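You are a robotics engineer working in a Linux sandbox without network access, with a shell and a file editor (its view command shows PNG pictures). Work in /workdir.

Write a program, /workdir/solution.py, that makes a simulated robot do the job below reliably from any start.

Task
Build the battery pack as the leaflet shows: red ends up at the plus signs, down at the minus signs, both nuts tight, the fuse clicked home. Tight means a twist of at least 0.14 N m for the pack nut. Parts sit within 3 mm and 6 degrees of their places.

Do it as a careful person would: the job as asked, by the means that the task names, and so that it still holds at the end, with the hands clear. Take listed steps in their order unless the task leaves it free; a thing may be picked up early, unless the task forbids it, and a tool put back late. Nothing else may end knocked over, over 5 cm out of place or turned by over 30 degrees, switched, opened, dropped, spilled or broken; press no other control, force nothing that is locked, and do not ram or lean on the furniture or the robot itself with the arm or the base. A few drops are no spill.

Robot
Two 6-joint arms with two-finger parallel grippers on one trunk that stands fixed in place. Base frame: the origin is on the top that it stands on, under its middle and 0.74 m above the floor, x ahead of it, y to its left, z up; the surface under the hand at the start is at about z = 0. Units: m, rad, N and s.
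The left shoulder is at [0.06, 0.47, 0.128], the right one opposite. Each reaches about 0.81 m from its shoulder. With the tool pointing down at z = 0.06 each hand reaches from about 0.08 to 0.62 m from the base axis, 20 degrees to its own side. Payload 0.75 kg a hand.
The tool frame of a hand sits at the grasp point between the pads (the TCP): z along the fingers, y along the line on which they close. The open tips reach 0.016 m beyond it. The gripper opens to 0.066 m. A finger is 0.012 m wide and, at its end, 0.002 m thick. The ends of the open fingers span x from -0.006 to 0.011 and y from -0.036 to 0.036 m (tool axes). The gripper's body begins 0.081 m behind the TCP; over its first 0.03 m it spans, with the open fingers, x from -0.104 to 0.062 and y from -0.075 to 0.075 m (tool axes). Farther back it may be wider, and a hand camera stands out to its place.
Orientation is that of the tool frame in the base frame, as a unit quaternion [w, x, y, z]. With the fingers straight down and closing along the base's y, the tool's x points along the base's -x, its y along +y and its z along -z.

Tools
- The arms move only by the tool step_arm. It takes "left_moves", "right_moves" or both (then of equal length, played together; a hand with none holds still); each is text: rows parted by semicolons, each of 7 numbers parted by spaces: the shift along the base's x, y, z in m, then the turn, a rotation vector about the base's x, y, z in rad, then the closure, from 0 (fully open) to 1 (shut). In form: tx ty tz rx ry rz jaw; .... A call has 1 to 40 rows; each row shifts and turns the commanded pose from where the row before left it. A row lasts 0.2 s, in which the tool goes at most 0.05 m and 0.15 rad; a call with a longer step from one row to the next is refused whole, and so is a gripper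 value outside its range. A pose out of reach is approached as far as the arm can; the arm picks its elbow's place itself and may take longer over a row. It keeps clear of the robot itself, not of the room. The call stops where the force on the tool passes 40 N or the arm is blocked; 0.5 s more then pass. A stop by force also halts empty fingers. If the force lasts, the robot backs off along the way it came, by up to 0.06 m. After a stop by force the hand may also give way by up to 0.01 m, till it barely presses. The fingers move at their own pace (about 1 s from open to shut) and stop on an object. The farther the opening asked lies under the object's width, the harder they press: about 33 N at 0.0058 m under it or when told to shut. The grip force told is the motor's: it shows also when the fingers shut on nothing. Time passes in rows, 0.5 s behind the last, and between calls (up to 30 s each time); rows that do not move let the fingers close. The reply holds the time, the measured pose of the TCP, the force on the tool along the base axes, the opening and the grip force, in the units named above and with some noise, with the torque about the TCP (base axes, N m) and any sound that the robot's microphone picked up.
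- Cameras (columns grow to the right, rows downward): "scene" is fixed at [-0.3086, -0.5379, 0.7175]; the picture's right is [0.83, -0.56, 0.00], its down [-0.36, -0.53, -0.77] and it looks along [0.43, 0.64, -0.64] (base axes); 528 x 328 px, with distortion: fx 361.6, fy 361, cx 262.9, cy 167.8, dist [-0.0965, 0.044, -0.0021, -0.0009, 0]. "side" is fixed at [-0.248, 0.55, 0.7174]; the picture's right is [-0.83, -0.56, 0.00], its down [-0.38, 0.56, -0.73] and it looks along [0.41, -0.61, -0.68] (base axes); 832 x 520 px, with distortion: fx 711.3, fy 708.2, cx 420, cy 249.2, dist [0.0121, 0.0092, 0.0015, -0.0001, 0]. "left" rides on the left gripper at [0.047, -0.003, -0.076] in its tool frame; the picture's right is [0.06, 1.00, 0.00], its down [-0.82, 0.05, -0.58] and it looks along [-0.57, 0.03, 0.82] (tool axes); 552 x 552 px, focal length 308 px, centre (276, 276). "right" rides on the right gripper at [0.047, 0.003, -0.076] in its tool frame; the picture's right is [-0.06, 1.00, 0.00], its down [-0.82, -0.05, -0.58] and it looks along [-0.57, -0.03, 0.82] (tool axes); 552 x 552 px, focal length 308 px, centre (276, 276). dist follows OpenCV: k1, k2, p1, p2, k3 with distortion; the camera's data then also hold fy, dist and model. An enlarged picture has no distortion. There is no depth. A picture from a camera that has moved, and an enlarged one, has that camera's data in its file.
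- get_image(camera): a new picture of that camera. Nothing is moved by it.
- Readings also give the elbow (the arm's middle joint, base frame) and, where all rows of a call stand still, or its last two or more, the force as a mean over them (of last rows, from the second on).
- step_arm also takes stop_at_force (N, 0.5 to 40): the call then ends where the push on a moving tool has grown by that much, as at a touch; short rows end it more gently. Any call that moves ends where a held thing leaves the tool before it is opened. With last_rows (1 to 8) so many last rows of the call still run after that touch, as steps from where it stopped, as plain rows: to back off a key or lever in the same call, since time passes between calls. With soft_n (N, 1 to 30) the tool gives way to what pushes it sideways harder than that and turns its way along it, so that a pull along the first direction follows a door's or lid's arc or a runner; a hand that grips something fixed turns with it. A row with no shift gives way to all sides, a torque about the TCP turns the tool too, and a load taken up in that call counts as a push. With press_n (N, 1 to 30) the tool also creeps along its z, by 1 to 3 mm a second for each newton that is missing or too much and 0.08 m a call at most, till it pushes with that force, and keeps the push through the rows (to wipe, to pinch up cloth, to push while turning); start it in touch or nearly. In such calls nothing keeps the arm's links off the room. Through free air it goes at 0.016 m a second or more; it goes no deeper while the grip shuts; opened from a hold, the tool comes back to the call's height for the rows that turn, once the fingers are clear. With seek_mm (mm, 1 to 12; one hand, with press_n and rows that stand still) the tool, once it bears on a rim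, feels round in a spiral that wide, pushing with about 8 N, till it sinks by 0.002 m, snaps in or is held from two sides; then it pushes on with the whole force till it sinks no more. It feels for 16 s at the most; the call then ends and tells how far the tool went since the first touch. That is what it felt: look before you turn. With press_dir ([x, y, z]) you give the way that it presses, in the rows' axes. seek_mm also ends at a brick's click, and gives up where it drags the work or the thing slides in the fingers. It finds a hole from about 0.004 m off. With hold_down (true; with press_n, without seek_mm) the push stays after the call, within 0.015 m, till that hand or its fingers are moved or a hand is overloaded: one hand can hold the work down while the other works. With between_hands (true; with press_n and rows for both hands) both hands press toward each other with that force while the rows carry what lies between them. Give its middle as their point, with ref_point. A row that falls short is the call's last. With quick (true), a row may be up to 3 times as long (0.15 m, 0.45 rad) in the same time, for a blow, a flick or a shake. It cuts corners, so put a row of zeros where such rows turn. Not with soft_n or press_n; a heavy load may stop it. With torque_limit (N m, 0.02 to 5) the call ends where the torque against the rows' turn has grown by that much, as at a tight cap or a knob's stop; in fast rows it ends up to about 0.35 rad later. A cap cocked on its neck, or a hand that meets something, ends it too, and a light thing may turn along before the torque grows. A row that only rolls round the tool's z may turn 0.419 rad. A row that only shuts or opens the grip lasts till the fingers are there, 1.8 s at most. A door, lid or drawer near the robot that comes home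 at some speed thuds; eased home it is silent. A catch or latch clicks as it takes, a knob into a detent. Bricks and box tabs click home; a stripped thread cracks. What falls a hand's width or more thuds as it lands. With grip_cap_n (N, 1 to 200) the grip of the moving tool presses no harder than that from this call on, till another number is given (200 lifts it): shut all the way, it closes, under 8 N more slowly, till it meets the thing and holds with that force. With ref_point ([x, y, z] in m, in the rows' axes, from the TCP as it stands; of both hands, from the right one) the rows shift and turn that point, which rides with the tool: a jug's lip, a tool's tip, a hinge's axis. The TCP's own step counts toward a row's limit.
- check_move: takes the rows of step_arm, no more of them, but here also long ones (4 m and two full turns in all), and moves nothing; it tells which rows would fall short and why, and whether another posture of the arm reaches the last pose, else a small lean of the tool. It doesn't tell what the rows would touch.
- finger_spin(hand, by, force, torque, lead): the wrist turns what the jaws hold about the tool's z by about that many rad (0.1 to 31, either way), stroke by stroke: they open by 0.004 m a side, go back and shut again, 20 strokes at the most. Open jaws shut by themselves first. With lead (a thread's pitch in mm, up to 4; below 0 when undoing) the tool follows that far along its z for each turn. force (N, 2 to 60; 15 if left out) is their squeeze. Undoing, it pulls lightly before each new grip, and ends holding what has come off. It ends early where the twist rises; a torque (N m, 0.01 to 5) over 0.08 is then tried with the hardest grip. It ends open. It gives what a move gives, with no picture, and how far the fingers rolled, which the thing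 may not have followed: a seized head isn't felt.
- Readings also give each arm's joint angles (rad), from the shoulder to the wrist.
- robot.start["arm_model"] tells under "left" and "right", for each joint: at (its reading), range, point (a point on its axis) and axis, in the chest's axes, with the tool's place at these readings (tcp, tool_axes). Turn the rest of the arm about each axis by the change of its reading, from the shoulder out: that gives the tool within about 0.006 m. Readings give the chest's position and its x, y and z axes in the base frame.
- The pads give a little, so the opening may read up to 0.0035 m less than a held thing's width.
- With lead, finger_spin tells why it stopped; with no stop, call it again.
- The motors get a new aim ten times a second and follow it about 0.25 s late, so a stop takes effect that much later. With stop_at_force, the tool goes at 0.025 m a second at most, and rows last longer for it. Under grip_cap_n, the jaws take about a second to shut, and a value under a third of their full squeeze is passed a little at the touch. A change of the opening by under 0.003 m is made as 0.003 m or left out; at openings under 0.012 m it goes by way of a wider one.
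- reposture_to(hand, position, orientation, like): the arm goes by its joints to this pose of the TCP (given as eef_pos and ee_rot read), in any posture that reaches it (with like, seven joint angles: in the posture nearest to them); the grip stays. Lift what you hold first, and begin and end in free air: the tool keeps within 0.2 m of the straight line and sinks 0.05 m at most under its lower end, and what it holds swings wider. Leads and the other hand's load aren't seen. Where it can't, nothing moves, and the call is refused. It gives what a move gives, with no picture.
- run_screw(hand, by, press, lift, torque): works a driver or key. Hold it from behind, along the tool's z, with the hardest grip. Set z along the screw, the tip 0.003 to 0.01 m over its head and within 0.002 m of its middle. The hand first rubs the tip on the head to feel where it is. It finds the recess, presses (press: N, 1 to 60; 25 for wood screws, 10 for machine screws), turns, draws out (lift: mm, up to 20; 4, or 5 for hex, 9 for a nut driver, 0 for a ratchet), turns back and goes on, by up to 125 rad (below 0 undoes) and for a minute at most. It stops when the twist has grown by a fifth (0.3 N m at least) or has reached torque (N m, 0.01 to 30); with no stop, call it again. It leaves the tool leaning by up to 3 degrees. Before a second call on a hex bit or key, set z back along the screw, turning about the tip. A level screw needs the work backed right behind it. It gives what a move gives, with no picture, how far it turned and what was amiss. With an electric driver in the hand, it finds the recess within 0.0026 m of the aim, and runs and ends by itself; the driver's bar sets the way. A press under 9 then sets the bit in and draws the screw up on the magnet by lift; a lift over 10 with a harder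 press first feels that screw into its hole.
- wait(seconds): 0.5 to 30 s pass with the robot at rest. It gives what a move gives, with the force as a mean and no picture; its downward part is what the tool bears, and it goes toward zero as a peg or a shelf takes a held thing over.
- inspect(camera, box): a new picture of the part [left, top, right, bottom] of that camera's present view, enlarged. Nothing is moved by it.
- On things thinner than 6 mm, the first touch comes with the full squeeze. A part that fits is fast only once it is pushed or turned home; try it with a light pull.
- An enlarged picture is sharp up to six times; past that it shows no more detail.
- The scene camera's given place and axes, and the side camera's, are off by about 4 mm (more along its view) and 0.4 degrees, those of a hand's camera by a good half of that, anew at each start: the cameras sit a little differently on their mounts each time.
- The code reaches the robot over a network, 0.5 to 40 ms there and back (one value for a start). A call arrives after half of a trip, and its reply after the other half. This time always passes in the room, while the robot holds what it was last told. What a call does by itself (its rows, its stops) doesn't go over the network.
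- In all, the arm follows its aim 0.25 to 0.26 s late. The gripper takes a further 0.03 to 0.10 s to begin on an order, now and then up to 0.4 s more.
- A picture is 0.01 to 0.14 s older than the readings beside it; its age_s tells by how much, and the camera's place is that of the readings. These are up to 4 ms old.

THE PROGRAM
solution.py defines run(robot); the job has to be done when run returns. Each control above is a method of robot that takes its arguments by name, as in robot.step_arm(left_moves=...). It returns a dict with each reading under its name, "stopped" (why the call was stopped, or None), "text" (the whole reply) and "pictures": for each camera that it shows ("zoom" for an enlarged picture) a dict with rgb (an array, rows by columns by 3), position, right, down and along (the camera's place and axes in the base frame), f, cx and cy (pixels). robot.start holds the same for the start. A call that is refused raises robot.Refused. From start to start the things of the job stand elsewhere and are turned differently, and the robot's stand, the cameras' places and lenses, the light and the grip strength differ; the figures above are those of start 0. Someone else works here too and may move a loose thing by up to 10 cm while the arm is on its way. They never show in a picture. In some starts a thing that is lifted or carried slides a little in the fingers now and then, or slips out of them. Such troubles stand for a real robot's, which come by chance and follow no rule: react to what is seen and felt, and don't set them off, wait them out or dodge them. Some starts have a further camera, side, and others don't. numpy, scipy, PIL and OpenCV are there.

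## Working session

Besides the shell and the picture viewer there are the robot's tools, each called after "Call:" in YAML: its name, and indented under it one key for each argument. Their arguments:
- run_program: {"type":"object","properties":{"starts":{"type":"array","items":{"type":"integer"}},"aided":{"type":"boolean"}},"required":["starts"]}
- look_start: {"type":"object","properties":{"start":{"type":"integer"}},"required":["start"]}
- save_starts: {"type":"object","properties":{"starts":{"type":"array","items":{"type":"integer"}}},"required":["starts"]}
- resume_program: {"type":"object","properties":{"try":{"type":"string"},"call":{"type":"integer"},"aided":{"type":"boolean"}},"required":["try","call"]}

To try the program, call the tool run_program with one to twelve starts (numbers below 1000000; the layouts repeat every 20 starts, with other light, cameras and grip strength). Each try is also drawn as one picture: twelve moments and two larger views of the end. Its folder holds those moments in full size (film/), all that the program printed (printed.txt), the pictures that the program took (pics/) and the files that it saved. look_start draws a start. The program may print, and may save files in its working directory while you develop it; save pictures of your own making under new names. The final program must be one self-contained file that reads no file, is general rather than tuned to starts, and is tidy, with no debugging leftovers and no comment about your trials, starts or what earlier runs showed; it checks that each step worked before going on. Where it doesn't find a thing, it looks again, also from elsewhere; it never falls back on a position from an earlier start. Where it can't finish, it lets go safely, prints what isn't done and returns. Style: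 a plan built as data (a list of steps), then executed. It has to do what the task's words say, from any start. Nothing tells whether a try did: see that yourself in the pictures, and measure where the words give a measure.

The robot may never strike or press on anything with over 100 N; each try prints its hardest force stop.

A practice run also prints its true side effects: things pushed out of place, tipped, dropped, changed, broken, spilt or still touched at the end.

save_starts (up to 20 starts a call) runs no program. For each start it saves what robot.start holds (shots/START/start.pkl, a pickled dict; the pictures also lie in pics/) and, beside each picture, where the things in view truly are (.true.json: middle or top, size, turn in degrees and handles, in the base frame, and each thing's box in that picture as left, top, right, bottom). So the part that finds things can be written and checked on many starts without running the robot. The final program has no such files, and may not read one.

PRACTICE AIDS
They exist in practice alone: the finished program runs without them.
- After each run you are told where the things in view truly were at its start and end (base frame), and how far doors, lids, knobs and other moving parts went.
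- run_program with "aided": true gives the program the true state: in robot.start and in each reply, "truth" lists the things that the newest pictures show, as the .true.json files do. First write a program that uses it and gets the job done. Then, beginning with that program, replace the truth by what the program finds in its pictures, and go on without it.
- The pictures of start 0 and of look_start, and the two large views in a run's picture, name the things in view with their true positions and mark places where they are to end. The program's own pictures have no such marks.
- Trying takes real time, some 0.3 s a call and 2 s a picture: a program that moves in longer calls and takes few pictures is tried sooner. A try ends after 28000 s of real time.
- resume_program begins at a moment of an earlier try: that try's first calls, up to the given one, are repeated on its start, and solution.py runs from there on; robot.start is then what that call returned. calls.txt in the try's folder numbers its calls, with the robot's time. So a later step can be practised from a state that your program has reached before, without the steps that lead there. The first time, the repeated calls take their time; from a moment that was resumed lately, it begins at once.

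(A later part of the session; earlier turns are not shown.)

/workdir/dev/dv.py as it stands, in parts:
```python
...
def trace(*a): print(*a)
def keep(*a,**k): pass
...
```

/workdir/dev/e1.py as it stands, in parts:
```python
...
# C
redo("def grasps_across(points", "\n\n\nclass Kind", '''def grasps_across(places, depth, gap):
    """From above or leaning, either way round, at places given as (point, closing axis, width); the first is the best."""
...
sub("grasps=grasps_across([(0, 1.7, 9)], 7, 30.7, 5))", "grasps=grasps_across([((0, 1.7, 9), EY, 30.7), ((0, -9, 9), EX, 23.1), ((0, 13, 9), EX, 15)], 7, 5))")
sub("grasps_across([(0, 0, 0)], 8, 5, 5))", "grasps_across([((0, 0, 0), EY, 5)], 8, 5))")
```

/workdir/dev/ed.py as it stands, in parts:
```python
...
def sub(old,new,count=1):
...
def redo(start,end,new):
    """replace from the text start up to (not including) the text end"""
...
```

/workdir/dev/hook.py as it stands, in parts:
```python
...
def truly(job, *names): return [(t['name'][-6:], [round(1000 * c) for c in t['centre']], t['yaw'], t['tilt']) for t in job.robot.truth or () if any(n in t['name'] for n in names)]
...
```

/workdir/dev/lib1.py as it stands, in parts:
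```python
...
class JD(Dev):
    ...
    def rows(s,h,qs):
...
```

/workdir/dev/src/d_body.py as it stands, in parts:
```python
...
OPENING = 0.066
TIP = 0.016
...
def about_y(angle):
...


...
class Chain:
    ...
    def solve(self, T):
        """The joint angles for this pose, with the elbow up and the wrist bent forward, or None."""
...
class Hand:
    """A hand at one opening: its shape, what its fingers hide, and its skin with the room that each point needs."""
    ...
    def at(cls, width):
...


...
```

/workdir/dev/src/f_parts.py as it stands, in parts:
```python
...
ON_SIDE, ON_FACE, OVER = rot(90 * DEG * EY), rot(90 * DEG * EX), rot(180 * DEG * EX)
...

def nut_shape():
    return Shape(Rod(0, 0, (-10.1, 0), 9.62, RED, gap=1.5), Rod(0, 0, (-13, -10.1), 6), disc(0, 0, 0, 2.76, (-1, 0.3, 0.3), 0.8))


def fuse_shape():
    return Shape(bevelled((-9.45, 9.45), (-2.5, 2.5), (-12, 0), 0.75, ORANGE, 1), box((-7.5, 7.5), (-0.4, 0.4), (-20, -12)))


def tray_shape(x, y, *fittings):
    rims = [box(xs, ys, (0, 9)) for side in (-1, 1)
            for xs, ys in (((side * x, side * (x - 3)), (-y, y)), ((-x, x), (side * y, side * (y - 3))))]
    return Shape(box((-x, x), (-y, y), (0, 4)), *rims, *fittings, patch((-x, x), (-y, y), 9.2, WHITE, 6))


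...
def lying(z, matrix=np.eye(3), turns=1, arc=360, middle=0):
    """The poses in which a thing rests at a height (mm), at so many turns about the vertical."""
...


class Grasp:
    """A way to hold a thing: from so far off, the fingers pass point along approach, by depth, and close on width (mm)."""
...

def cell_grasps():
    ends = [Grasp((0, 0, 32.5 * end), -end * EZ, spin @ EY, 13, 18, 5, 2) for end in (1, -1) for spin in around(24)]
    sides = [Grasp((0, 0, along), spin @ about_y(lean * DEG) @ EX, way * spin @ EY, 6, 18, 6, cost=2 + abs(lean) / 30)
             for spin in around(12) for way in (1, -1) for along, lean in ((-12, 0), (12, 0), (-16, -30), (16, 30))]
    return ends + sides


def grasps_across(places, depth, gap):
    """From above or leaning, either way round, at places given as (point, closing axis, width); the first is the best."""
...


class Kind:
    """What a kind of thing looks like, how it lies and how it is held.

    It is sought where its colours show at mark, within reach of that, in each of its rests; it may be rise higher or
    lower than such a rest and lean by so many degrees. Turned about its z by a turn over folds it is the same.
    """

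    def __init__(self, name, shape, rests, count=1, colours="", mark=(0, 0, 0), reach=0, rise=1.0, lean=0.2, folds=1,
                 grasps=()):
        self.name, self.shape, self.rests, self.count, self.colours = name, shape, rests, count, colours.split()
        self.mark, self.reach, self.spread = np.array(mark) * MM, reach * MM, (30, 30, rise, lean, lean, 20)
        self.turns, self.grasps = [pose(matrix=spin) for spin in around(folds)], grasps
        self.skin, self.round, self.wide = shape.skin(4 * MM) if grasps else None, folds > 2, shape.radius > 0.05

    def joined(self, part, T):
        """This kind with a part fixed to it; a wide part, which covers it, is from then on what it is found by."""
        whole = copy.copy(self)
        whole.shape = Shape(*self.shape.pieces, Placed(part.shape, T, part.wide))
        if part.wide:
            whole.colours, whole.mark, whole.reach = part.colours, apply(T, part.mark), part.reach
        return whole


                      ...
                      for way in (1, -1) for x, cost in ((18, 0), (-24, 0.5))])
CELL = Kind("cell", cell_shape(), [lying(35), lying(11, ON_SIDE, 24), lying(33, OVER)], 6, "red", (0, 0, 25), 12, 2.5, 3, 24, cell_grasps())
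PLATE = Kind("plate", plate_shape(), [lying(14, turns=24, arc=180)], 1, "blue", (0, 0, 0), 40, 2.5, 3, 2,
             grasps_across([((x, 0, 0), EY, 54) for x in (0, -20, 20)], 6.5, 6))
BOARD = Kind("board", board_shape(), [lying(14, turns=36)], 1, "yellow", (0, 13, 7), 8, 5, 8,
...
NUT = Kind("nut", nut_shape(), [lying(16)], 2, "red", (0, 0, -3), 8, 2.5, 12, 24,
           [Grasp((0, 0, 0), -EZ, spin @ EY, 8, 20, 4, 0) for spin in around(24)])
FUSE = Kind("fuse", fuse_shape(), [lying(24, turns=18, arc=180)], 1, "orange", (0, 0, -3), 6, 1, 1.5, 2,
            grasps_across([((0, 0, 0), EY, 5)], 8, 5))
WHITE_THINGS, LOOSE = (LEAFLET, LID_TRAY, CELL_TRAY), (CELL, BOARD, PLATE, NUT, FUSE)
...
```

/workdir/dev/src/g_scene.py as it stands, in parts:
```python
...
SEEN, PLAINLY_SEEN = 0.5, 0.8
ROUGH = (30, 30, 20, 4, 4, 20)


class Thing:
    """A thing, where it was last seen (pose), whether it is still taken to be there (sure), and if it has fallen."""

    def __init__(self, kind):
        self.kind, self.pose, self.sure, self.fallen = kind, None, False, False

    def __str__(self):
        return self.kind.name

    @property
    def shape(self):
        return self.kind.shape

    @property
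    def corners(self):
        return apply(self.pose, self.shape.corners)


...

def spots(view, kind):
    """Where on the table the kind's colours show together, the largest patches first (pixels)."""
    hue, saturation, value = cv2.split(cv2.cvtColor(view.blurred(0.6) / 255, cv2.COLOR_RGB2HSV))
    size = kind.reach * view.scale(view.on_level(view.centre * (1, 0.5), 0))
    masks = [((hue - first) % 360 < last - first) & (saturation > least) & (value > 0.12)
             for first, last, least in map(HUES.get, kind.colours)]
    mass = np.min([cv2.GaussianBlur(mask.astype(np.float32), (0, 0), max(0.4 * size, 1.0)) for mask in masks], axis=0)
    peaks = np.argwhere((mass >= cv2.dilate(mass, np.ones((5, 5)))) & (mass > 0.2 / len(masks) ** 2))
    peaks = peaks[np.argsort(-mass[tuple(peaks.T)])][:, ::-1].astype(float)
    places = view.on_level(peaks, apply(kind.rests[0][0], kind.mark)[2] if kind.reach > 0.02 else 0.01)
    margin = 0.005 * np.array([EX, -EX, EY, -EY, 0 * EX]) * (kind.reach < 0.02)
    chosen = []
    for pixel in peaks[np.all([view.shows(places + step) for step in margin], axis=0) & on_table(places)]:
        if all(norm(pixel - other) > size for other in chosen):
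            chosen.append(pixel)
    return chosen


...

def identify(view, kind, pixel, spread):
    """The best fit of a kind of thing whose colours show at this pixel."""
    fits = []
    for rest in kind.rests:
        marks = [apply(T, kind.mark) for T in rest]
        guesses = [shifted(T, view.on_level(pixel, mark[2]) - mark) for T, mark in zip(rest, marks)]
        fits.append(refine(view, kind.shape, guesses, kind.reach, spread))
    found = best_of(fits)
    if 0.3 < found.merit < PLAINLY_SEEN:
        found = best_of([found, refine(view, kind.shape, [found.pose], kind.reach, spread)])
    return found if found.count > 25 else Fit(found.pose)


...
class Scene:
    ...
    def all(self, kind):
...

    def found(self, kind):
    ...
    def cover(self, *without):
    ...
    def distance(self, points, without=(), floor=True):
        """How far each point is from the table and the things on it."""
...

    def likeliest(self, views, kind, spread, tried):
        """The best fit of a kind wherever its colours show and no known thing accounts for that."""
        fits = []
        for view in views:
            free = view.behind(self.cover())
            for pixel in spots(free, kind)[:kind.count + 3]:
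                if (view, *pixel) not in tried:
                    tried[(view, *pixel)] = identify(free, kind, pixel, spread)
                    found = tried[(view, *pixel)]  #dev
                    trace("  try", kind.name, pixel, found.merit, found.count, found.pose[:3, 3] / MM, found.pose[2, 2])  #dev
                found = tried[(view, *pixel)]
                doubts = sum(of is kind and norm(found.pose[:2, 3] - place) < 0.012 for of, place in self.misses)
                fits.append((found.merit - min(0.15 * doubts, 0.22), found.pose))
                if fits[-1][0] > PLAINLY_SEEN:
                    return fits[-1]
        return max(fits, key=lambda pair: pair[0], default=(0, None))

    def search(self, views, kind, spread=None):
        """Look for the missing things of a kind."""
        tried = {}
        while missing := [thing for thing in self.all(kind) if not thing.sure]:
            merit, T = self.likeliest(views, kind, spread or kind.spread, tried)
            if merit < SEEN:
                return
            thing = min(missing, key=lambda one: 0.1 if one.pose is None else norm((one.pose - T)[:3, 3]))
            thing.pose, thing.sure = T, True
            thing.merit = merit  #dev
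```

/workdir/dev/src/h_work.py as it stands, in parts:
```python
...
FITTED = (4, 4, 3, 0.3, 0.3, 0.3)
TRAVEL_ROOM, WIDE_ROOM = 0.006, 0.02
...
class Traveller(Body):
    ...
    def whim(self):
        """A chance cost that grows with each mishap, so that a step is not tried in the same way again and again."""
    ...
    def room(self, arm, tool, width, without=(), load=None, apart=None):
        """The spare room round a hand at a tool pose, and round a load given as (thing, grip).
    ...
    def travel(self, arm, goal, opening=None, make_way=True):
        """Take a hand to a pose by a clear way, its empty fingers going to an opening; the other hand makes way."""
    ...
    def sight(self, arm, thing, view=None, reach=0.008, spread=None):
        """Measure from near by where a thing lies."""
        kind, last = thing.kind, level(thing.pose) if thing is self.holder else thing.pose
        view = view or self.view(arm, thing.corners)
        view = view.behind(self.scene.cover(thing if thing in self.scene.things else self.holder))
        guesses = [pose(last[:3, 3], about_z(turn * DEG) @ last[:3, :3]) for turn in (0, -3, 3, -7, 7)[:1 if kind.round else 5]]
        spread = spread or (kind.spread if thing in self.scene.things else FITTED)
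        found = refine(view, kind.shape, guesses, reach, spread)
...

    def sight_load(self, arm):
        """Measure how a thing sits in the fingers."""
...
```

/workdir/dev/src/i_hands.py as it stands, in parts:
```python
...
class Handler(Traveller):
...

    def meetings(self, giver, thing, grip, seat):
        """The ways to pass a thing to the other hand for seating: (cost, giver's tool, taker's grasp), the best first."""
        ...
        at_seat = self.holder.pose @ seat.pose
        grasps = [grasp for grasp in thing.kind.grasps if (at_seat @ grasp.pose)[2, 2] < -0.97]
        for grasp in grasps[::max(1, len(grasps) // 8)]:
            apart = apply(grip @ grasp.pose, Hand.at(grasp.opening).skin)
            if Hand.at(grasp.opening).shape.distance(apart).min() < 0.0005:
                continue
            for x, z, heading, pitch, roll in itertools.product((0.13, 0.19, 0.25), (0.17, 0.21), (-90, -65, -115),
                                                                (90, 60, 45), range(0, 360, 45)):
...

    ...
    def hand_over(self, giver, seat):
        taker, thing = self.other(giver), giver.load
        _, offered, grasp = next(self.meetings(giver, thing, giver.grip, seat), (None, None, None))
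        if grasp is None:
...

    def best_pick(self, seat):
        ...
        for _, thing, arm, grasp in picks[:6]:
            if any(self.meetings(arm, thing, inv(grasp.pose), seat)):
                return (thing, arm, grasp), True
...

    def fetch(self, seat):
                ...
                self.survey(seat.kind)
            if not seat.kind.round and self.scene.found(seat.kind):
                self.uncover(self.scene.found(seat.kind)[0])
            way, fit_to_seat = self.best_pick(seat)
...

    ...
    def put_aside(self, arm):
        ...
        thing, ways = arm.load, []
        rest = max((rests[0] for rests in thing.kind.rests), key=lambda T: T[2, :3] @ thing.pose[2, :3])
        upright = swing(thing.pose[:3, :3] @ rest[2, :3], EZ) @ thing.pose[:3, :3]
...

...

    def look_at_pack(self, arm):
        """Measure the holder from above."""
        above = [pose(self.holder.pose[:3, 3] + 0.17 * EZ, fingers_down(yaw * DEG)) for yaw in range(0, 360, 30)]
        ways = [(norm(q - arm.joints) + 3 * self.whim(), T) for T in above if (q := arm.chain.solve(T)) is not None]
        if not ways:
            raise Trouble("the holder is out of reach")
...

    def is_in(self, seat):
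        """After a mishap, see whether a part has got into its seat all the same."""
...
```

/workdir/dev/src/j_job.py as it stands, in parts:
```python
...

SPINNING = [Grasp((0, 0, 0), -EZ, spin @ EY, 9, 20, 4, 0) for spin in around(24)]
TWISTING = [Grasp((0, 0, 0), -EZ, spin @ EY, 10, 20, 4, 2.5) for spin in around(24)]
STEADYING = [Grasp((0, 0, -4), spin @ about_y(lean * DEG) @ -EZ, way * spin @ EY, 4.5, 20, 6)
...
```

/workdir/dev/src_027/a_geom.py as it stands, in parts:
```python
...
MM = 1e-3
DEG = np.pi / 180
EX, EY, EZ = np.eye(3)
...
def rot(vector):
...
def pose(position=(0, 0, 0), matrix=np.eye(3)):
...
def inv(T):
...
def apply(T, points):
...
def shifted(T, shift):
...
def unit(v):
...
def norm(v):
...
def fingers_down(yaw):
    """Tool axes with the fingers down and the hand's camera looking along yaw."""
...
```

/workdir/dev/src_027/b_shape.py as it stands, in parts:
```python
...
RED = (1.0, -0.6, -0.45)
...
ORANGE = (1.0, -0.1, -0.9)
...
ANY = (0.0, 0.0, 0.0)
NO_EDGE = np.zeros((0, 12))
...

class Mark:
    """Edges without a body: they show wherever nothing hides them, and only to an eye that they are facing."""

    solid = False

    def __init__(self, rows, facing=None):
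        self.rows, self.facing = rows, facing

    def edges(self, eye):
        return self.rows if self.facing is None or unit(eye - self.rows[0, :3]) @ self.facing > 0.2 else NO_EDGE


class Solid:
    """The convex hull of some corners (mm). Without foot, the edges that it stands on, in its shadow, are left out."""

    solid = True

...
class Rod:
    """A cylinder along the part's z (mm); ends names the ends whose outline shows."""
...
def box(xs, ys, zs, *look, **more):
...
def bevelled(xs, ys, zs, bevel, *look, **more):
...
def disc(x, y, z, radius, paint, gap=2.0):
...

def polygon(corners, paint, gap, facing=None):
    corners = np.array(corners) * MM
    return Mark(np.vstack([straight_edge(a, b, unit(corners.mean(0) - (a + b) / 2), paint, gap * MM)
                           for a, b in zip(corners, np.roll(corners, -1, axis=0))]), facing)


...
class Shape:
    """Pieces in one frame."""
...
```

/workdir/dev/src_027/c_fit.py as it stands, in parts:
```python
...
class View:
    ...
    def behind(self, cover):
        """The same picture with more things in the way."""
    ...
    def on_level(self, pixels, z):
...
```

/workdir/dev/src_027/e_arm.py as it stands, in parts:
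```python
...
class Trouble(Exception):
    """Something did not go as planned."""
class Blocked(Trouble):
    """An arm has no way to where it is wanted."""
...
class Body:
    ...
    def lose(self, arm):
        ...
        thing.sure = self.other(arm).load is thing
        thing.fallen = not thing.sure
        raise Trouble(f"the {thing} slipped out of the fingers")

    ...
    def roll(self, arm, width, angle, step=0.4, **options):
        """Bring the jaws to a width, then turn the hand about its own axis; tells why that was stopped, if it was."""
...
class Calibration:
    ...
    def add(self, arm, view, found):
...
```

View /workdir/dev/t.png

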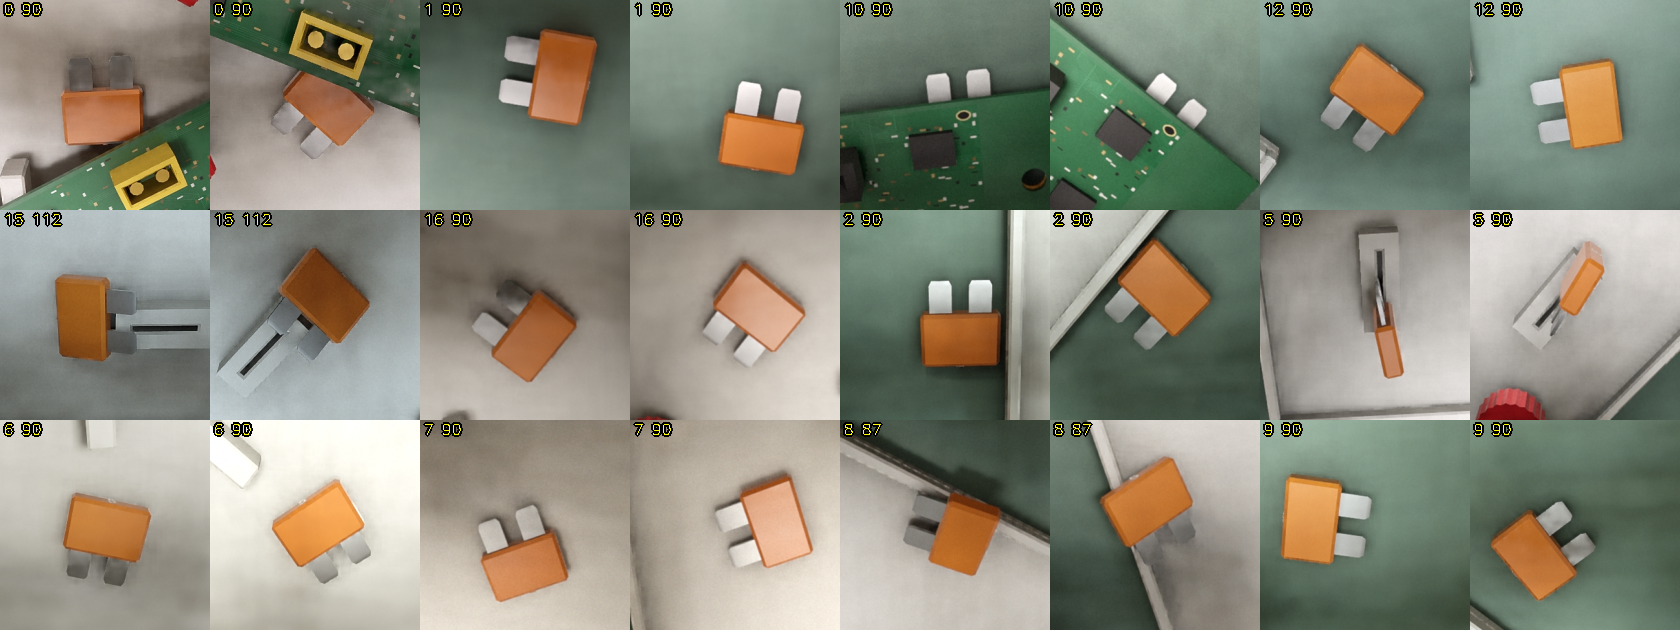

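```bash
cd /workdir/dev; cat > e9.py <<'E'
from ed import *
# shapes
redo("class Mark:", "\n\n\nclass Solid", '''class Mark:
    """Edges without a body: they show wherever nothing hides them, and only to an eye that they face squarely enough."""

    solid = False

    def __init__(self, rows, facing=None, squarely=0.2):
        self.rows, self.facing, self.squarely = rows, facing, squarely

    def edges(self, eye):
        faces = self.facing is None or unit(eye - self.rows[0, :3]) @ self.facing > self.squarely
        return self.rows if faces else NO_EDGE''')
sub("def polygon(corners, paint, gap, facing=None):", "def polygon(corners, paint, gap, *facing):")
sub("np.roll(corners, -1, axis=0))]), facing)", "np.roll(corners, -1, axis=0))]), *facing)")
redo("def nut_shape():", "def tray_shape", '''def nut_shape():
    bores = [disc(0, 0, z, 2.76, (-1, 0.3, 0.3), 0.8) for z in (0, -13)]
    return Shape(Rod(0, 0, (-10.1, 0), 9.62, RED, gap=1.5), Rod(0, 0, (-13, -10.1), 6, ANY, (0,), 1.5), *bores)


def fuse_shape():
    blades = [polygon([(x - 2.6, y, -12), (x + 2.6, y, -12), (x + 2.6, y, -20), (x - 2.6, y, -20)], ANY, 1.5, np.sign(y) * EY, 0.65)
              for x in (-4.9, 4.9) for y in (-0.4, 0.4)]
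    return Shape(bevelled((-9.45, 9.45), (-2.5, 2.5), (-12, 0), 0.75, ORANGE, 1), box((-7.5, 7.5), (-0.4, 0.4), (-20, -12)), *blades)


''')
redo("def cell_grasps():", "def grasps_across", '''def grasps_on_rod(width, ends, sides):
    """Round a rod: over its ends, given as (z, way, depth), and from its side, given as (z, lean, depth)."""
    return [Grasp((0, 0, z), way * EZ, spin @ EY, depth, width, *(RODS[width])) for z, way, depth in ends for spin in around(24)] \\
        + [Grasp((0, 0, z), spin @ about_y(lean * DEG) @ EX, way * spin @ EY, depth, width, 5, cost=2 + abs(lean) / 30)
           for z, lean, depth in sides for spin in around(12) for way in (1, -1)]


''')
redo("def grasps_on_rod(", "def grasps_across", '''def grasps_over_end(z, way, *how):
    return [Grasp((0, 0, z), way * EZ, spin @ EY, *how) for spin in around(24)]


def grasps_from_side(places, *how):
    """Round a rod from its side, at places given as (z, lean)."""
    return [Grasp((0, 0, z), spin @ about_y(lean * DEG) @ EX, way * spin @ EY, *how, cost=2 + abs(lean) / 30)
            for z, lean in places for spin in around(12) for way in (1, -1)]


''')
sub('''    lower than such a rest and lean by so many degrees. Turned about its z by a turn over folds it is the same.
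''', '''    lower than such a rest and lean by so many degrees. Once it has fallen, it may also lie in one of its falls.
    Turned about its z by a turn over folds it is the same.
''')
sub("""                 grasps=()):
""", """                 grasps=(), falls=()):
""")
sub("self.turns, self.grasps = [pose(matrix=spin) for spin in around(folds)], grasps", "self.turns, self.grasps, self.falls = [pose(matrix=spin) for spin in around(folds)], grasps, list(falls)")
sub("6, \"red\", (0, 0, 25), 12, 2.5, 3, 24, cell_grasps())", """6, "red", (0, 0, 25), 12, 2.5, 3, 24,
            [*grasps_over_end(32.5, -1, 13, 18, 5, 2), *grasps_over_end(-32.5, 1, 13, 18, 5, 2),
             *grasps_from_side(((-12, 0), (12, 0), (-24, 0), (24, 0), (-16, -30), (16, 30)), 5, 18, 5)])""")
sub("""           [Grasp((0, 0, 0), -EZ, spin @ EY, 8, 20, 4, 0) for spin in around(24)])""",
    """           [*grasps_over_end(0, -1, 8, 20, 4, 0), *grasps_over_end(-10.1, 1, 6, 20, 4, 0),
            *grasps_from_side(((-7.5, 0), (-6, -25), (-7.5, 25)), 4, 20, 4)],
           [lying(11.5, ON_SIDE, 18), lying(2, OVER), lying(15, rot(38 * DEG * EY), 8)])""")
sub("""            grasps_across([((0, 0, 0), EY, 5)], 8, 5))""",
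    """            grasps_across([((0, 0, 0), EY, 5)], 8, 5)
            + [Grasp((0, 2.5 * side, -8), rot(lean * DEG * EX) @ (-side * EY), way * EX, 4, 18.9, 4, cost=2 + abs(lean) / 30)
               for side in (1, -1) for way in (1, -1) for lean in (0, 20, -20)],
            [lying(4.5, ON_FACE, 24)])""")
sub("SPINNING = [Grasp((0, 0, 0), -EZ, spin @ EY, 9, 20, 4, 0) for spin in around(24)]", "SPINNING = grasps_over_end(0, -1, 9, 20, 4, 0)")
sub("TWISTING = [Grasp((0, 0, 0), -EZ, spin @ EY, 10, 20, 4, 2.5) for spin in around(24)]", "TWISTING = grasps_over_end(0, -1, 10, 20, 4, 2.5)")
# search
sub("ROUGH = (30, 30, 20, 4, 4, 20)\n", """ROUGH, FALLEN = (30, 30, 20, 4, 4, 20), (30, 30, 5, 14, 14, 20)
# The heights of the table, of the holder's sockets and of the pack's top.
DECKS = (0.0, 0.026, 0.076)
""")
sub("and if it has fallen.", "and if it may have fallen.")
sub("def spots(view, kind):", "def spots(view, kind, deck=0.0):")
sub('"""Where on the table the kind\'s colours show together', '"""Where on a deck the kind\'s colours show together')
sub("places = view.on_level(peaks, apply(kind.rests[0][0], kind.mark)[2] if kind.reach > 0.02 else 0.01)", "places = view.on_level(peaks, deck + (apply(kind.rests[0][0], kind.mark)[2] if kind.reach > 0.02 else 0.01))")
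sub("def identify(view, kind, pixel, spread):", "def identify(view, kind, pixel, spread, deck=0.0):")
sub("""    for rest in kind.rests:
        marks = [apply(T, kind.mark) for T in rest]
        guesses = [shifted(T, view.on_level(pixel, mark[2]) - mark) for T, mark in zip(rest, marks)]""",
"""    for rest in kind.rests + kind.falls * (spread is FALLEN):
        marks = [apply(T, kind.mark) for T in rest]
        guesses = [shifted(T, view.on_level(pixel, deck + mark[2]) - mark) for T, mark in zip(rest, marks)]""")
redo("    def likeliest(self, views, kind, spread, tried):", None, '''    def likeliest(self, views, kind, spread, tried):
        """The best fit of a kind wherever its colours show and no known thing accounts for that: (merit, pose)."""
        fits, holder = [(0, np.eye(4))], self.holder
        for deck, view in itertools.product(DECKS if spread is FALLEN and holder.sure else DECKS[:1], views):
            free = view.behind(self.cover())
            pixels = [pixel for pixel in spots(free, kind, deck)
                      if not deck or holder.shape.distance(apply(inv(holder.pose), [view.on_level(pixel, deck)])) < 0.012]
            for pixel in pixels[:kind.count + 3]:
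                key = (view, spread, deck, *pixel)
                if key not in tried:
                    tried[key] = identify(free, kind, pixel, spread, deck)
                    trace("  try", kind.name, spread is FALLEN, deck, pixel, tried[key].merit, tried[key].count, tried[key].pose[:3, 3] / MM, tried[key].pose[2, 2])  #dev
                doubts = sum(of is kind and norm(tried[key].pose[:2, 3] - place) < 0.012 for of, place in self.misses)
                fits.append((tried[key].merit - min(0.15 * doubts, 0.22), tried[key].pose))
                if fits[-1][0] > PLAINLY_SEEN:
                    return fits[-1]
        return max(fits, key=lambda pair: pair[0])

    def search(self, views, kind):
        """Look for the missing things of a kind; one that is not where it was last seen may have fallen."""
        tried = {}
        while missing := [thing for thing in self.all(kind) if not thing.sure]:
            merit, T = self.likeliest(views, kind, kind.spread, tried)
            thing = min(missing, key=lambda one: one.way_to(T))
            if self.floor == 0 and kind in LOOSE and (merit < SEEN or thing.fallen or thing.way_to(T) > 0.008):
                merit, T = max((merit + 0.03, T), self.likeliest(views, kind, FALLEN, tried), key=lambda pair: pair[0])
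                merit, thing = merit - 0.05, min(missing, key=lambda one: one.way_to(T))
                thing.fallen = thing.fallen or merit >= SEEN
            if merit < SEEN:
                return
            thing.pose, thing.sure = T, True
            thing.merit = merit  #dev
''')
sub("""    @property
    def corners(self):
        return apply(self.pose, self.shape.corners)
""", """    @property
    def corners(self):
        return apply(self.pose, self.shape.corners)

    def way_to(self, T):
        return 0.1 if self.pose is None else norm((self.pose - T)[:3, 3])
""")
sub("spread = spread or (kind.spread if thing in self.scene.things else FITTED)", "spread = spread or (FITTED if thing not in self.scene.things else FALLEN if thing.fallen else kind.spread)")
sub("        thing.fallen = not thing.sure\n", "        thing.fallen = not thing.sure and thing.kind in LOOSE\n")
# looking from above
redo("    def look_at_pack(self, arm):", "    def is_in(self, seat):", '''    def look_at_pack(self, arm):
        self.hover(arm, self.holder.pose[:3, 3] + 0.17 * EZ)
        self.sight(arm, self.holder, reach=0.015)

''')
sub("""    def sight_load(self, arm):""", '''    def hover(self, arm, place):
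        """Bring a hand, with its fingers down, to a place."""
        ways = [(norm(q - arm.joints) + 3 * self.whim(), yaw) for yaw in np.arange(0, 360, 30) * DEG
                if (q := arm.chain.solve(pose(place, fingers_down(yaw)))) is not None]
        for _, yaw in sorted(ways):
            if self.room(arm, pose(place, fingers_down(yaw)), OPENING) > TRAVEL_ROOM:
                return self.travel(arm, pose(place, fingers_down(yaw)), None if arm.load else OPENING)
        raise Blocked(f"the {arm.side} arm does not reach")

    def examine(self, thing):
        """See from near by how a thing lies that may have fallen."""
        middle = apply(thing.pose, thing.shape.middle)
        for arm, height in itertools.product(sorted(self.arms, key=lambda arm: norm(arm.chain.shoulder - middle)), (0.075, 0.13)):
            with contextlib.suppress(Blocked):
                self.hover(arm, middle + height * EZ)
                break
        view, thing.sure = self.view(arm, middle + (thing.shape.radius + 0.015) * np.vstack([np.eye(3), -np.eye(3)])), False
        self.scene.search([view], thing.kind)
        keep("examine", view, [(t.shape, t.pose) for t in self.scene.found(thing.kind)])  #dev
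        trace("  examine", str(thing), thing.sure, thing.merit, thing.pose[:3, 3] / MM, thing.pose[:3, 2], truly(self, str(thing)))  #dev
        if not thing.sure:
            self.scene.misses.append((thing.kind, thing.pose[:2, 3]))
            raise Trouble(f"the {thing} is not where it was")

    def sight_load(self, arm):''')
sub("""            if not seat.kind.round and self.scene.found(seat.kind):
""", """            for thing in self.scene.found(seat.kind):
                if thing.fallen:
                    self.examine(thing)
            if not seat.kind.round and self.scene.found(seat.kind):
""")
sub("rest = max((rests[0] for rests in thing.kind.rests), key", "rest = max((rests[0] for rests in thing.kind.rests + thing.kind.falls[:2]), key")
# hand-over
sub("def meetings(self, giver, thing, grip, seat):", "def meetings(self, giver, thing, held, grip, seat):")
sub("""        grasps = [grasp for grasp in thing.kind.grasps if (at_seat @ grasp.pose)[2, 2] < -0.97]
        for grasp in grasps[::max(1, len(grasps) // 8)]:
            apart = apply(grip @ grasp.pose, Hand.at(grasp.opening).skin)
            if Hand.at(grasp.opening).shape.distance(apart).min() < 0.0005:
                continue
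""", """        rooms = {grasp: Hand.at(held.width).shape.distance(apply(grip @ grasp.pose, Hand.at(grasp.opening).skin)).min()
                 for grasp in thing.kind.grasps if (at_seat @ grasp.pose)[2, 2] < -0.97}
        grasps = [grasp for grasp, room in rooms.items() if room > np.clip(max(rooms.values()) - 0.0007, 0.0005, 0.003)]
        for grasp in grasps[::max(1, len(grasps) // 8)]:
""")
sub("next(self.meetings(giver, thing, giver.grip, seat)", "next(self.meetings(giver, thing, giver.grasp, giver.grip, seat)")
sub("if any(self.meetings(arm, thing, inv(grasp.pose), seat)):", "if any(self.meetings(arm, thing, grasp, inv(grasp.pose), seat)):")
E
python e9.py; cat > t63.py <<'E'
from dv import *
for K in (NUT,FUSE,CELL):
    tops=[g for g in K.grasps if g.pose[2,2]<-0.97]; seen=set()
    for held in K.grasps:
        key=(round(held.pose[2,2],2),round(apply(held.pose,(0,0,TIP))[2],3),round(held.pose[2,0],1))
        if key in seen: continue
        seen.add(key)
        print(K.name,key,'room',round(1e3*max(Hand.at(held.width).shape.distance(apply(inv(held.pose)@g.pose,Hand.at(g.opening).skin)).min() for g in tops),1))
E
python t63.py | sed 's/np.float64//g'
```

```text
nut ((-1.0), (-0.008), (0.0)) room -5.0
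nut ((1.0), (-0.004), (0.0)) room 4.1
nut ((0.0), (-0.004), (-1.0)) room 0.1
nut ((0.0), (-0.011), (1.0)) room 0.7
nut ((0.42), (-0.001), (-0.9)) room 1.4
nut ((0.42), (-0.007), (0.9)) room 2.3
nut ((-0.42), (-0.006), (-0.9)) room -9.6
nut ((-0.42), (-0.012), (0.9)) room -4.2
fuse ((-1.0), (-0.008), (0.0)) room -5.0
fuse ((-0.94), (-0.009), (0.3)) room -19.6
fuse ((-0.94), (-0.006), (-0.3)) room -23.8
fuse ((-0.82), (-0.009), (0.6)) room -18.9
fuse ((-0.82), (-0.005), (-0.6)) room -21.5
fuse ((0.0), (-0.005), (-1.0)) room 1.0
fuse ((-0.34), (-0.006), (-0.9)) room -16.2
fuse ((0.34), (-0.003), (-0.9)) room 1.9
fuse ((0.0), (-0.011), (1.0)) room 1.8
fuse ((-0.34), (-0.013), (0.9)) room 0.7
fuse ((0.34), (-0.01), (0.9)) room 2.4
cell ((-1.0), (0.02), (0.0)) room -5.0
cell ((1.0), (-0.02), (0.0)) room 30.4
cell ((0.0), (-0.009), (-1.0)) room 18.3
cell ((0.0), (-0.015), (1.0)) room 23.6
cell ((0.0), (0.015), (-1.0)) room 2.2
cell ((0.0), (0.009), (1.0)) room 3.0
cell ((0.0), (-0.021), (-1.0)) room 29.1
cell ((0.0), (-0.027), (1.0)) room 30.1
cell ((0.0), (0.027), (-1.0)) room 0.0
cell ((0.0), (0.021), (1.0)) room 1.2
cell ((0.5), (-0.011), (-0.9)) room 27.6
cell ((0.5), (-0.016), (0.9)) room 25.9
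cell ((-0.5), (0.016), (-0.9)) room -12.2
cell ((-0.5), (0.011), (0.9)) room -4.2
```

```bash
cd /workdir/dev; ls; wc -l src/*; cat build.py
```

```text
board_obs.pkl
build.py
calls.py
dv.py
e1.py
e2.py
e3.py
e4.py
e5.py
e6.py
e7.py
e8.py
e9.py
ed.py
grav.txt
hold_obs.pkl
hook.py
kin.py
lag.pkl
lib0.py
lib1.py
m_scene0.jpg
m_scene1.jpg
m_side0.jpg
m_side1.jpg
mont.py
p1.py
p2.py
p3.py
p4.py
p5.py
p6.py
p7.py
r1.pkl
r34.pkl
r4.pkl
r7.pkl
rel.py
show.py
src
src_027
src_v1
st.py
t.png
t1.py
t10.py
t11.py
t12.py
t13.py
t14.py
t15.py
t16.py
t17.py
t18.py
t19.py
t2.png
t2.py
t20.py
t21.py
t22.py
t23.py
t24.py
t25.py
t26.py
t27.py
t28.py
t3.png
t3.py
t30.py
t31.py
t32.py
t33.py
t34.py
t35.py
t36.py
t37.py
t38.py
t4.py
t40.py
t41.py
t42.py
t43.py
t44.py
t45.py
t46.py
t47.py
t48.py
t49.py
t5.py
t50.py
t51.py
t52.py
t53.py
t54.py
t55.py
t56.py
t57.py
t58.py
t59.py
t6.py
t60.py
t61.py
t62.py
t63.py
t7.py
t8.py
t9.py
tile.py
tr.py
tri.py
v.py
x_a.py
x_b.py
x_drop.py
x_nut.py
x_step.py
   112 src/a_geom.py
   223 src/b_shape.py
   157 src/c_fit.py
   126 src/d_body.py
   343 src/e_arm.py
   162 src/f_parts.py
   167 src/g_scene.py
   241 src/h_work.py
   358 src/i_hands.py
   268 src/j_job.py
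  2157 total
import glob,sys,re,os,pickle,base64
# build.py [extra.py ...] [final] [last=N] [from=RUN:STEP]
here=os.path.dirname(os.path.abspath(__file__))
final='final' in sys.argv; opt=dict(a.split('=') for a in sys.argv[1:] if '=' in a)
parts=[open(f).read().strip('\n') for f in sorted(glob.glob(here+'/src/*.py'))]+[open(here+'/'+f).read() for f in sys.argv[1:] if f.endswith('.py')]
s='\n\n\n'.join(parts)+'\n'
if final: s=''.join(l for l in s.splitlines(True) if not l.rstrip().endswith('#dev'))
else:
    R=None
    if 'from' in opt:
        run,step=opt['from'].split(':'); d=sorted(glob.glob(here+'/../runs/'+run+'*'))[0]; n,data=pickle.load(open(d+'/log.pkl','rb'))['states'][int(step)]; R=(n,base64.b64encode(data).decode()); print('resume',os.path.basename(d),'call',n)
    s+=open(here+'/hook.py').read()+f"LAST={opt.get('last')}\nRESUME={R!r}\n"
compile(s,'solution.py','exec'); open(here+'/../solution.py','w').write(s); print(len(s.splitlines()),'lines')
```

```bash
cd /workdir/dev; cat src/f_parts.py
```

```text
# ---------------------------------------------------------------- the parts (mm, each in its own frame)

SOCKETS = [(x, y) for y in (12, -12) for x in (0, -24, 24)]
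POSTS = [(-52, 0), (52, 0)]
ON_SIDE, ON_FACE, OVER = rot(90 * DEG * EY), rot(90 * DEG * EX), rot(180 * DEG * EX)

# Colours as ranges of hue (degrees) with the least saturation.
HUES = {"red": (-22, 14, 0.3), "orange": (14, 38, 0.3), "yellow": (36, 64, 0.3), "green": (105, 165, 0.42),
        "blue": (203, 250, 0.38)}


def is_plus(x, y):
    return (x == 0) == (y > 0)


def post_end(x, y, start):
    return Rod(x, y, (start, 92.2), 2.47, ANY, (), 1), disc(x, y, 93.6, 1.56, ANY, 1)


def holder_shape():
    pieces = [bevelled((-62, 62), (-30, 30), (0, 8), 1.6, DARK, foot=False)]
    for x, y in SOCKETS:
        rim, paint, side = *((RED_RIM, RED) if is_plus(x, y) else (BLUE_RIM, BLUE)), np.sign(y)
        label = [(x + dx, 26.33 * side, z) for dx, z in ((-9.25, 9.85), (9.25, 9.85), (9.25, 25.9), (-9.25, 25.9))]
        pieces += [Rod(x, y, (6, 26.7), 12.1), disc(x, y, 28, 12.18, rim, 3), disc(x, y, 26.8, 9.2, minus(rim), 3),
                   polygon(label, paint, 4, side * EY)]
    for x, y in POSTS:
        pieces += [Rod(x, y, (20, 74), 3.4, ANY, (), 3), *post_end(x, y, 76)]
    return Shape(*pieces, box((-36, 36), (-26, -24.5), (6, 27.9)), box((-36, 36), (24.5, 26), (6, 27.9)))


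def cell_shape():
    return Shape(Rod(0, 0, (-31.35, 9.3), 9.1, GREEN, (0,)), Rod(0, 0, (9.3, 31.15), 9.1, RED, (1,)), band(9.3, 9.1, RED),
                 disc(0, 0, 31.85, 6.98, minus(RED)), disc(0, 0, -32.5, 6.83, minus(GREEN)))


def plate_shape():
    strips = [patch((x - 5.2, x + 5.2), (-18.2, 18.2), 0.2, NOT_BLUE) for x in (-24, 0, 24)]
    dots = [disc(x, y, 0.4, 2.84, YELLOW) for x, y in SOCKETS]
    holes = [disc(x, y, 0, 2.8, NOT_BLUE, 1) for x, y in POSTS]
    return Shape(box((-62, 62), (-27, 27), (-3.2, 0), BLUE), box((-36, 36), (-24, 24), (-9.5, -3.2)), *strips, *dots, *holes)


def board_shape():
    chips = [box((x - 5, x + 5), (y - 4, y + 4), (0, 2), NOT_GREEN, 2) for x in (-29, 29) for y in (-11, 11)]
    holes = [disc(x, y, 0, 2.97, ANY, 1) for x, y in POSTS]
    return Shape(box((-62, 62), (-21, 21), (-3.2, 0), GREEN), box((-11.55, 11.55), (-13.65, -4.35), (0, 9), NOT_GREEN, 2),
                 box((-7.5, 7.5), (9, 17), (0, 9), YELLOW, 2), *chips, *holes)


def nut_shape():
    bores = [disc(0, 0, z, 2.76, (-1, 0.3, 0.3), 0.8) for z in (0, -13)]
    return Shape(Rod(0, 0, (-10.1, 0), 9.62, RED, gap=1.5), Rod(0, 0, (-13, -10.1), 6, ANY, (0,), 1.5), *bores)


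def fuse_shape():
    blades = [polygon([(x - 2.6, y, -12), (x + 2.6, y, -12), (x + 2.6, y, -20), (x - 2.6, y, -20)], ANY, 1.5, np.sign(y) * EY, 0.65)
              for x in (-4.9, 4.9) for y in (-0.4, 0.4)]
    return Shape(bevelled((-9.45, 9.45), (-2.5, 2.5), (-12, 0), 0.75, ORANGE, 1), box((-7.5, 7.5), (-0.4, 0.4), (-20, -12)), *blades)


def tray_shape(x, y, *fittings):
    rims = [box(xs, ys, (0, 9)) for side in (-1, 1)
            for xs, ys in (((side * x, side * (x - 3)), (-y, y)), ((-x, x), (side * y, side * (y - 3))))]
    return Shape(box((-x, x), (-y, y), (0, 4)), *rims, *fittings, patch((-x, x), (-y, y), 9.2, WHITE, 6))


def leaflet_shape():
    face = [(0, -210, 0), (178, -210, 256), (178, 210, 256), (0, 210, 0)]
    return Shape(Solid(face + [(193, -210, 0), (193, 210, 0)]), polygon(np.array(face) - (0.5, 0, 0), WHITE, 10))


def lying(z, matrix=np.eye(3), turns=1, arc=360, middle=0):
    """The poses in which a thing rests at a height (mm), at so many turns about the vertical."""
    yaws = middle + arc * ((np.arange(turns) + 0.5) / turns - 0.5)
    return [pose((0, 0, z * MM), rot(yaw * DEG * EZ) @ matrix) for yaw in yaws]


class Grasp:
    """A way to hold a thing: from so far off, the fingers pass point along approach, by depth, and close on width (mm)."""

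    def __init__(self, point, approach, closing, depth, width, gap, middle=PAD_MIDDLE / MM, cost=0.0, off=STAND_OFF / MM):
        across = np.cross(closing, approach)
        self.pose = pose((np.array(point) + approach * (depth - TIP / MM) - across * middle) * MM,
                         np.c_[across, closing, approach])
        self.depth, self.width, self.cost = depth * MM, width * MM, cost
        self.opening, self.stand_off = min(OPENING, (width + 2 * gap) * MM), off * MM


def around(count):
    return [rot(2 * np.pi * k / count * EZ) for k in range(count)]


def grasps_over_end(z, way, *how):
    return [Grasp((0, 0, z), way * EZ, spin @ EY, *how) for spin in around(24)]


def grasps_from_side(places, *how):
    """Round a rod from its side, at places given as (z, lean)."""
    return [Grasp((0, 0, z), spin @ about_y(lean * DEG) @ EX, way * spin @ EY, *how, cost=2 + abs(lean) / 30)
            for z, lean in places for spin in around(12) for way in (1, -1)]


def grasps_across(places, depth, gap):
    """From above or leaning, either way round, at places given as (point, closing axis, width); the first is the best."""
    return [Grasp(point, rot(lean * DEG * closing) @ -EZ, way * closing, depth, width, gap, cost=0.3 * rank + abs(lean) / 8)
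            for rank, (point, closing, width) in enumerate(places) for way in (1, -1) for lean in (0, 20, -20, 35, -35)]


class Kind:
    """What a kind of thing looks like, how it lies and how it is held.

    It is sought where its colours show at mark, within reach of that, in each of its rests; it may be rise higher or
    lower than such a rest and lean by so many degrees. Once it has fallen, it may also lie in one of its falls.
    Turned about its z by a turn over folds it is the same.
    """

    def __init__(self, name, shape, rests, count=1, colours="", mark=(0, 0, 0), reach=0, rise=1.0, lean=0.2, folds=1,
                 grasps=(), falls=()):
        self.name, self.shape, self.rests, self.count, self.colours = name, shape, rests, count, colours.split()
        self.mark, self.reach, self.spread = np.array(mark) * MM, reach * MM, (30, 30, rise, lean, lean, 20)
        self.turns, self.grasps, self.falls = [pose(matrix=spin) for spin in around(folds)], grasps, list(falls)
        self.skin, self.round, self.wide = shape.skin(4 * MM) if grasps else None, folds > 2, shape.radius > 0.05

    def joined(self, part, T):
        """This kind with a part fixed to it; a wide part, which covers it, is from then on what it is found by."""
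        whole = copy.copy(self)
        whole.shape = Shape(*self.shape.pieces, Placed(part.shape, T, part.wide))
        if part.wide:
            whole.colours, whole.mark, whole.reach = part.colours, apply(T, part.mark), part.reach
        return whole


LEAFLET = Kind("leaflet", leaflet_shape(), [lying(0, turns=9, arc=36)])
CELL_TRAY = Kind("cell tray", tray_shape(80, 85, *(Rod(x, y, (4, 18), 12.5) for x in (-35, 35) for y in (-50, 0, 50))),
                 [lying(0, turns=15, arc=75)])
LID_TRAY = Kind("lid tray", tray_shape(105, 90, box((-79, -69), (-62, -38), (4, 12)),
                                       *(box((-28, 3), (y - 2.5, y + 2.5), (4, 16)) for y in (-35, 35))),
                [lying(0, turns=15, arc=75)])
HOLDER = Kind("holder", holder_shape(), [lying(0, turns=36)], 1, "red blue", (0, 0, 25), 30, 0.7,
              grasps=[Grasp((way * x, 0, 26), -EZ, way * EY, 12, 52, 7, cost=cost, off=75)
                      for way in (1, -1) for x, cost in ((18, 0), (-24, 0.5))])
CELL = Kind("cell", cell_shape(), [lying(35), lying(11, ON_SIDE, 24), lying(33, OVER)], 6, "red", (0, 0, 25), 12, 2.5, 3, 24,
            [*grasps_over_end(32.5, -1, 13, 18, 5, 2), *grasps_over_end(-32.5, 1, 13, 18, 5, 2),
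             *grasps_from_side(((-12, 0), (12, 0), (-24, 0), (24, 0), (-16, -30), (16, 30)), 5, 18, 5)])
PLATE = Kind("plate", plate_shape(), [lying(14, turns=24, arc=180)], 1, "blue", (0, 0, 0), 40, 2.5, 3, 2,
             grasps_across([((x, 0, 0), EY, 54) for x in (0, -20, 20)], 6.5, 6))
BOARD = Kind("board", board_shape(), [lying(14, turns=36)], 1, "yellow", (0, 13, 7), 8, 5, 8,
             grasps=grasps_across([((0, 1.7, 9), EY, 30.7), ((0, -9, 9), EX, 23.1), ((0, 13, 9), EX, 15)], 7, 5))
NUT = Kind("nut", nut_shape(), [lying(16)], 2, "red", (0, 0, -3), 8, 2.5, 12, 24,
           [*grasps_over_end(0, -1, 8, 20, 4, 0), *grasps_over_end(-10.1, 1, 6, 20, 4, 0),
            *grasps_from_side(((-7.5, 0), (-6, -25), (-7.5, 25)), 4, 20, 4)],
           [lying(11.5, ON_SIDE, 18), lying(2, OVER), lying(15, rot(38 * DEG * EY), 8)])
FUSE = Kind("fuse", fuse_shape(), [lying(24, turns=18, arc=180)], 1, "orange", (0, 0, -3), 6, 1, 1.5, 2,
            grasps_across([((0, 0, 0), EY, 5)], 8, 5)
            + [Grasp((0, 2.5 * side, -8), rot(lean * DEG * EX) @ (-side * EY), way * EX, 4, 18.9, 4, cost=2 + abs(lean) / 30)
               for side in (1, -1) for way in (1, -1) for lean in (0, 20, -20)],
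            [lying(4.5, ON_FACE, 24)])
WHITE_THINGS, LOOSE = (LEAFLET, LID_TRAY, CELL_TRAY), (CELL, BOARD, PLATE, NUT, FUSE)
FIXTURES = Shape(Rod(0, 0, (0, 45), 58), Rod(0, 0, (45, 115), 42),
                 Solid([(x + dx, dy, z) for x, z in ((0, 110), (-300, 500)) for dx in (-30, 30) for dy in (-25, 25)]),
                 *(Rod(60, y, zs, radius) for y in (-470, 470) for zs, radius in (((0, 15), 108), ((15, 190), 70))))
```

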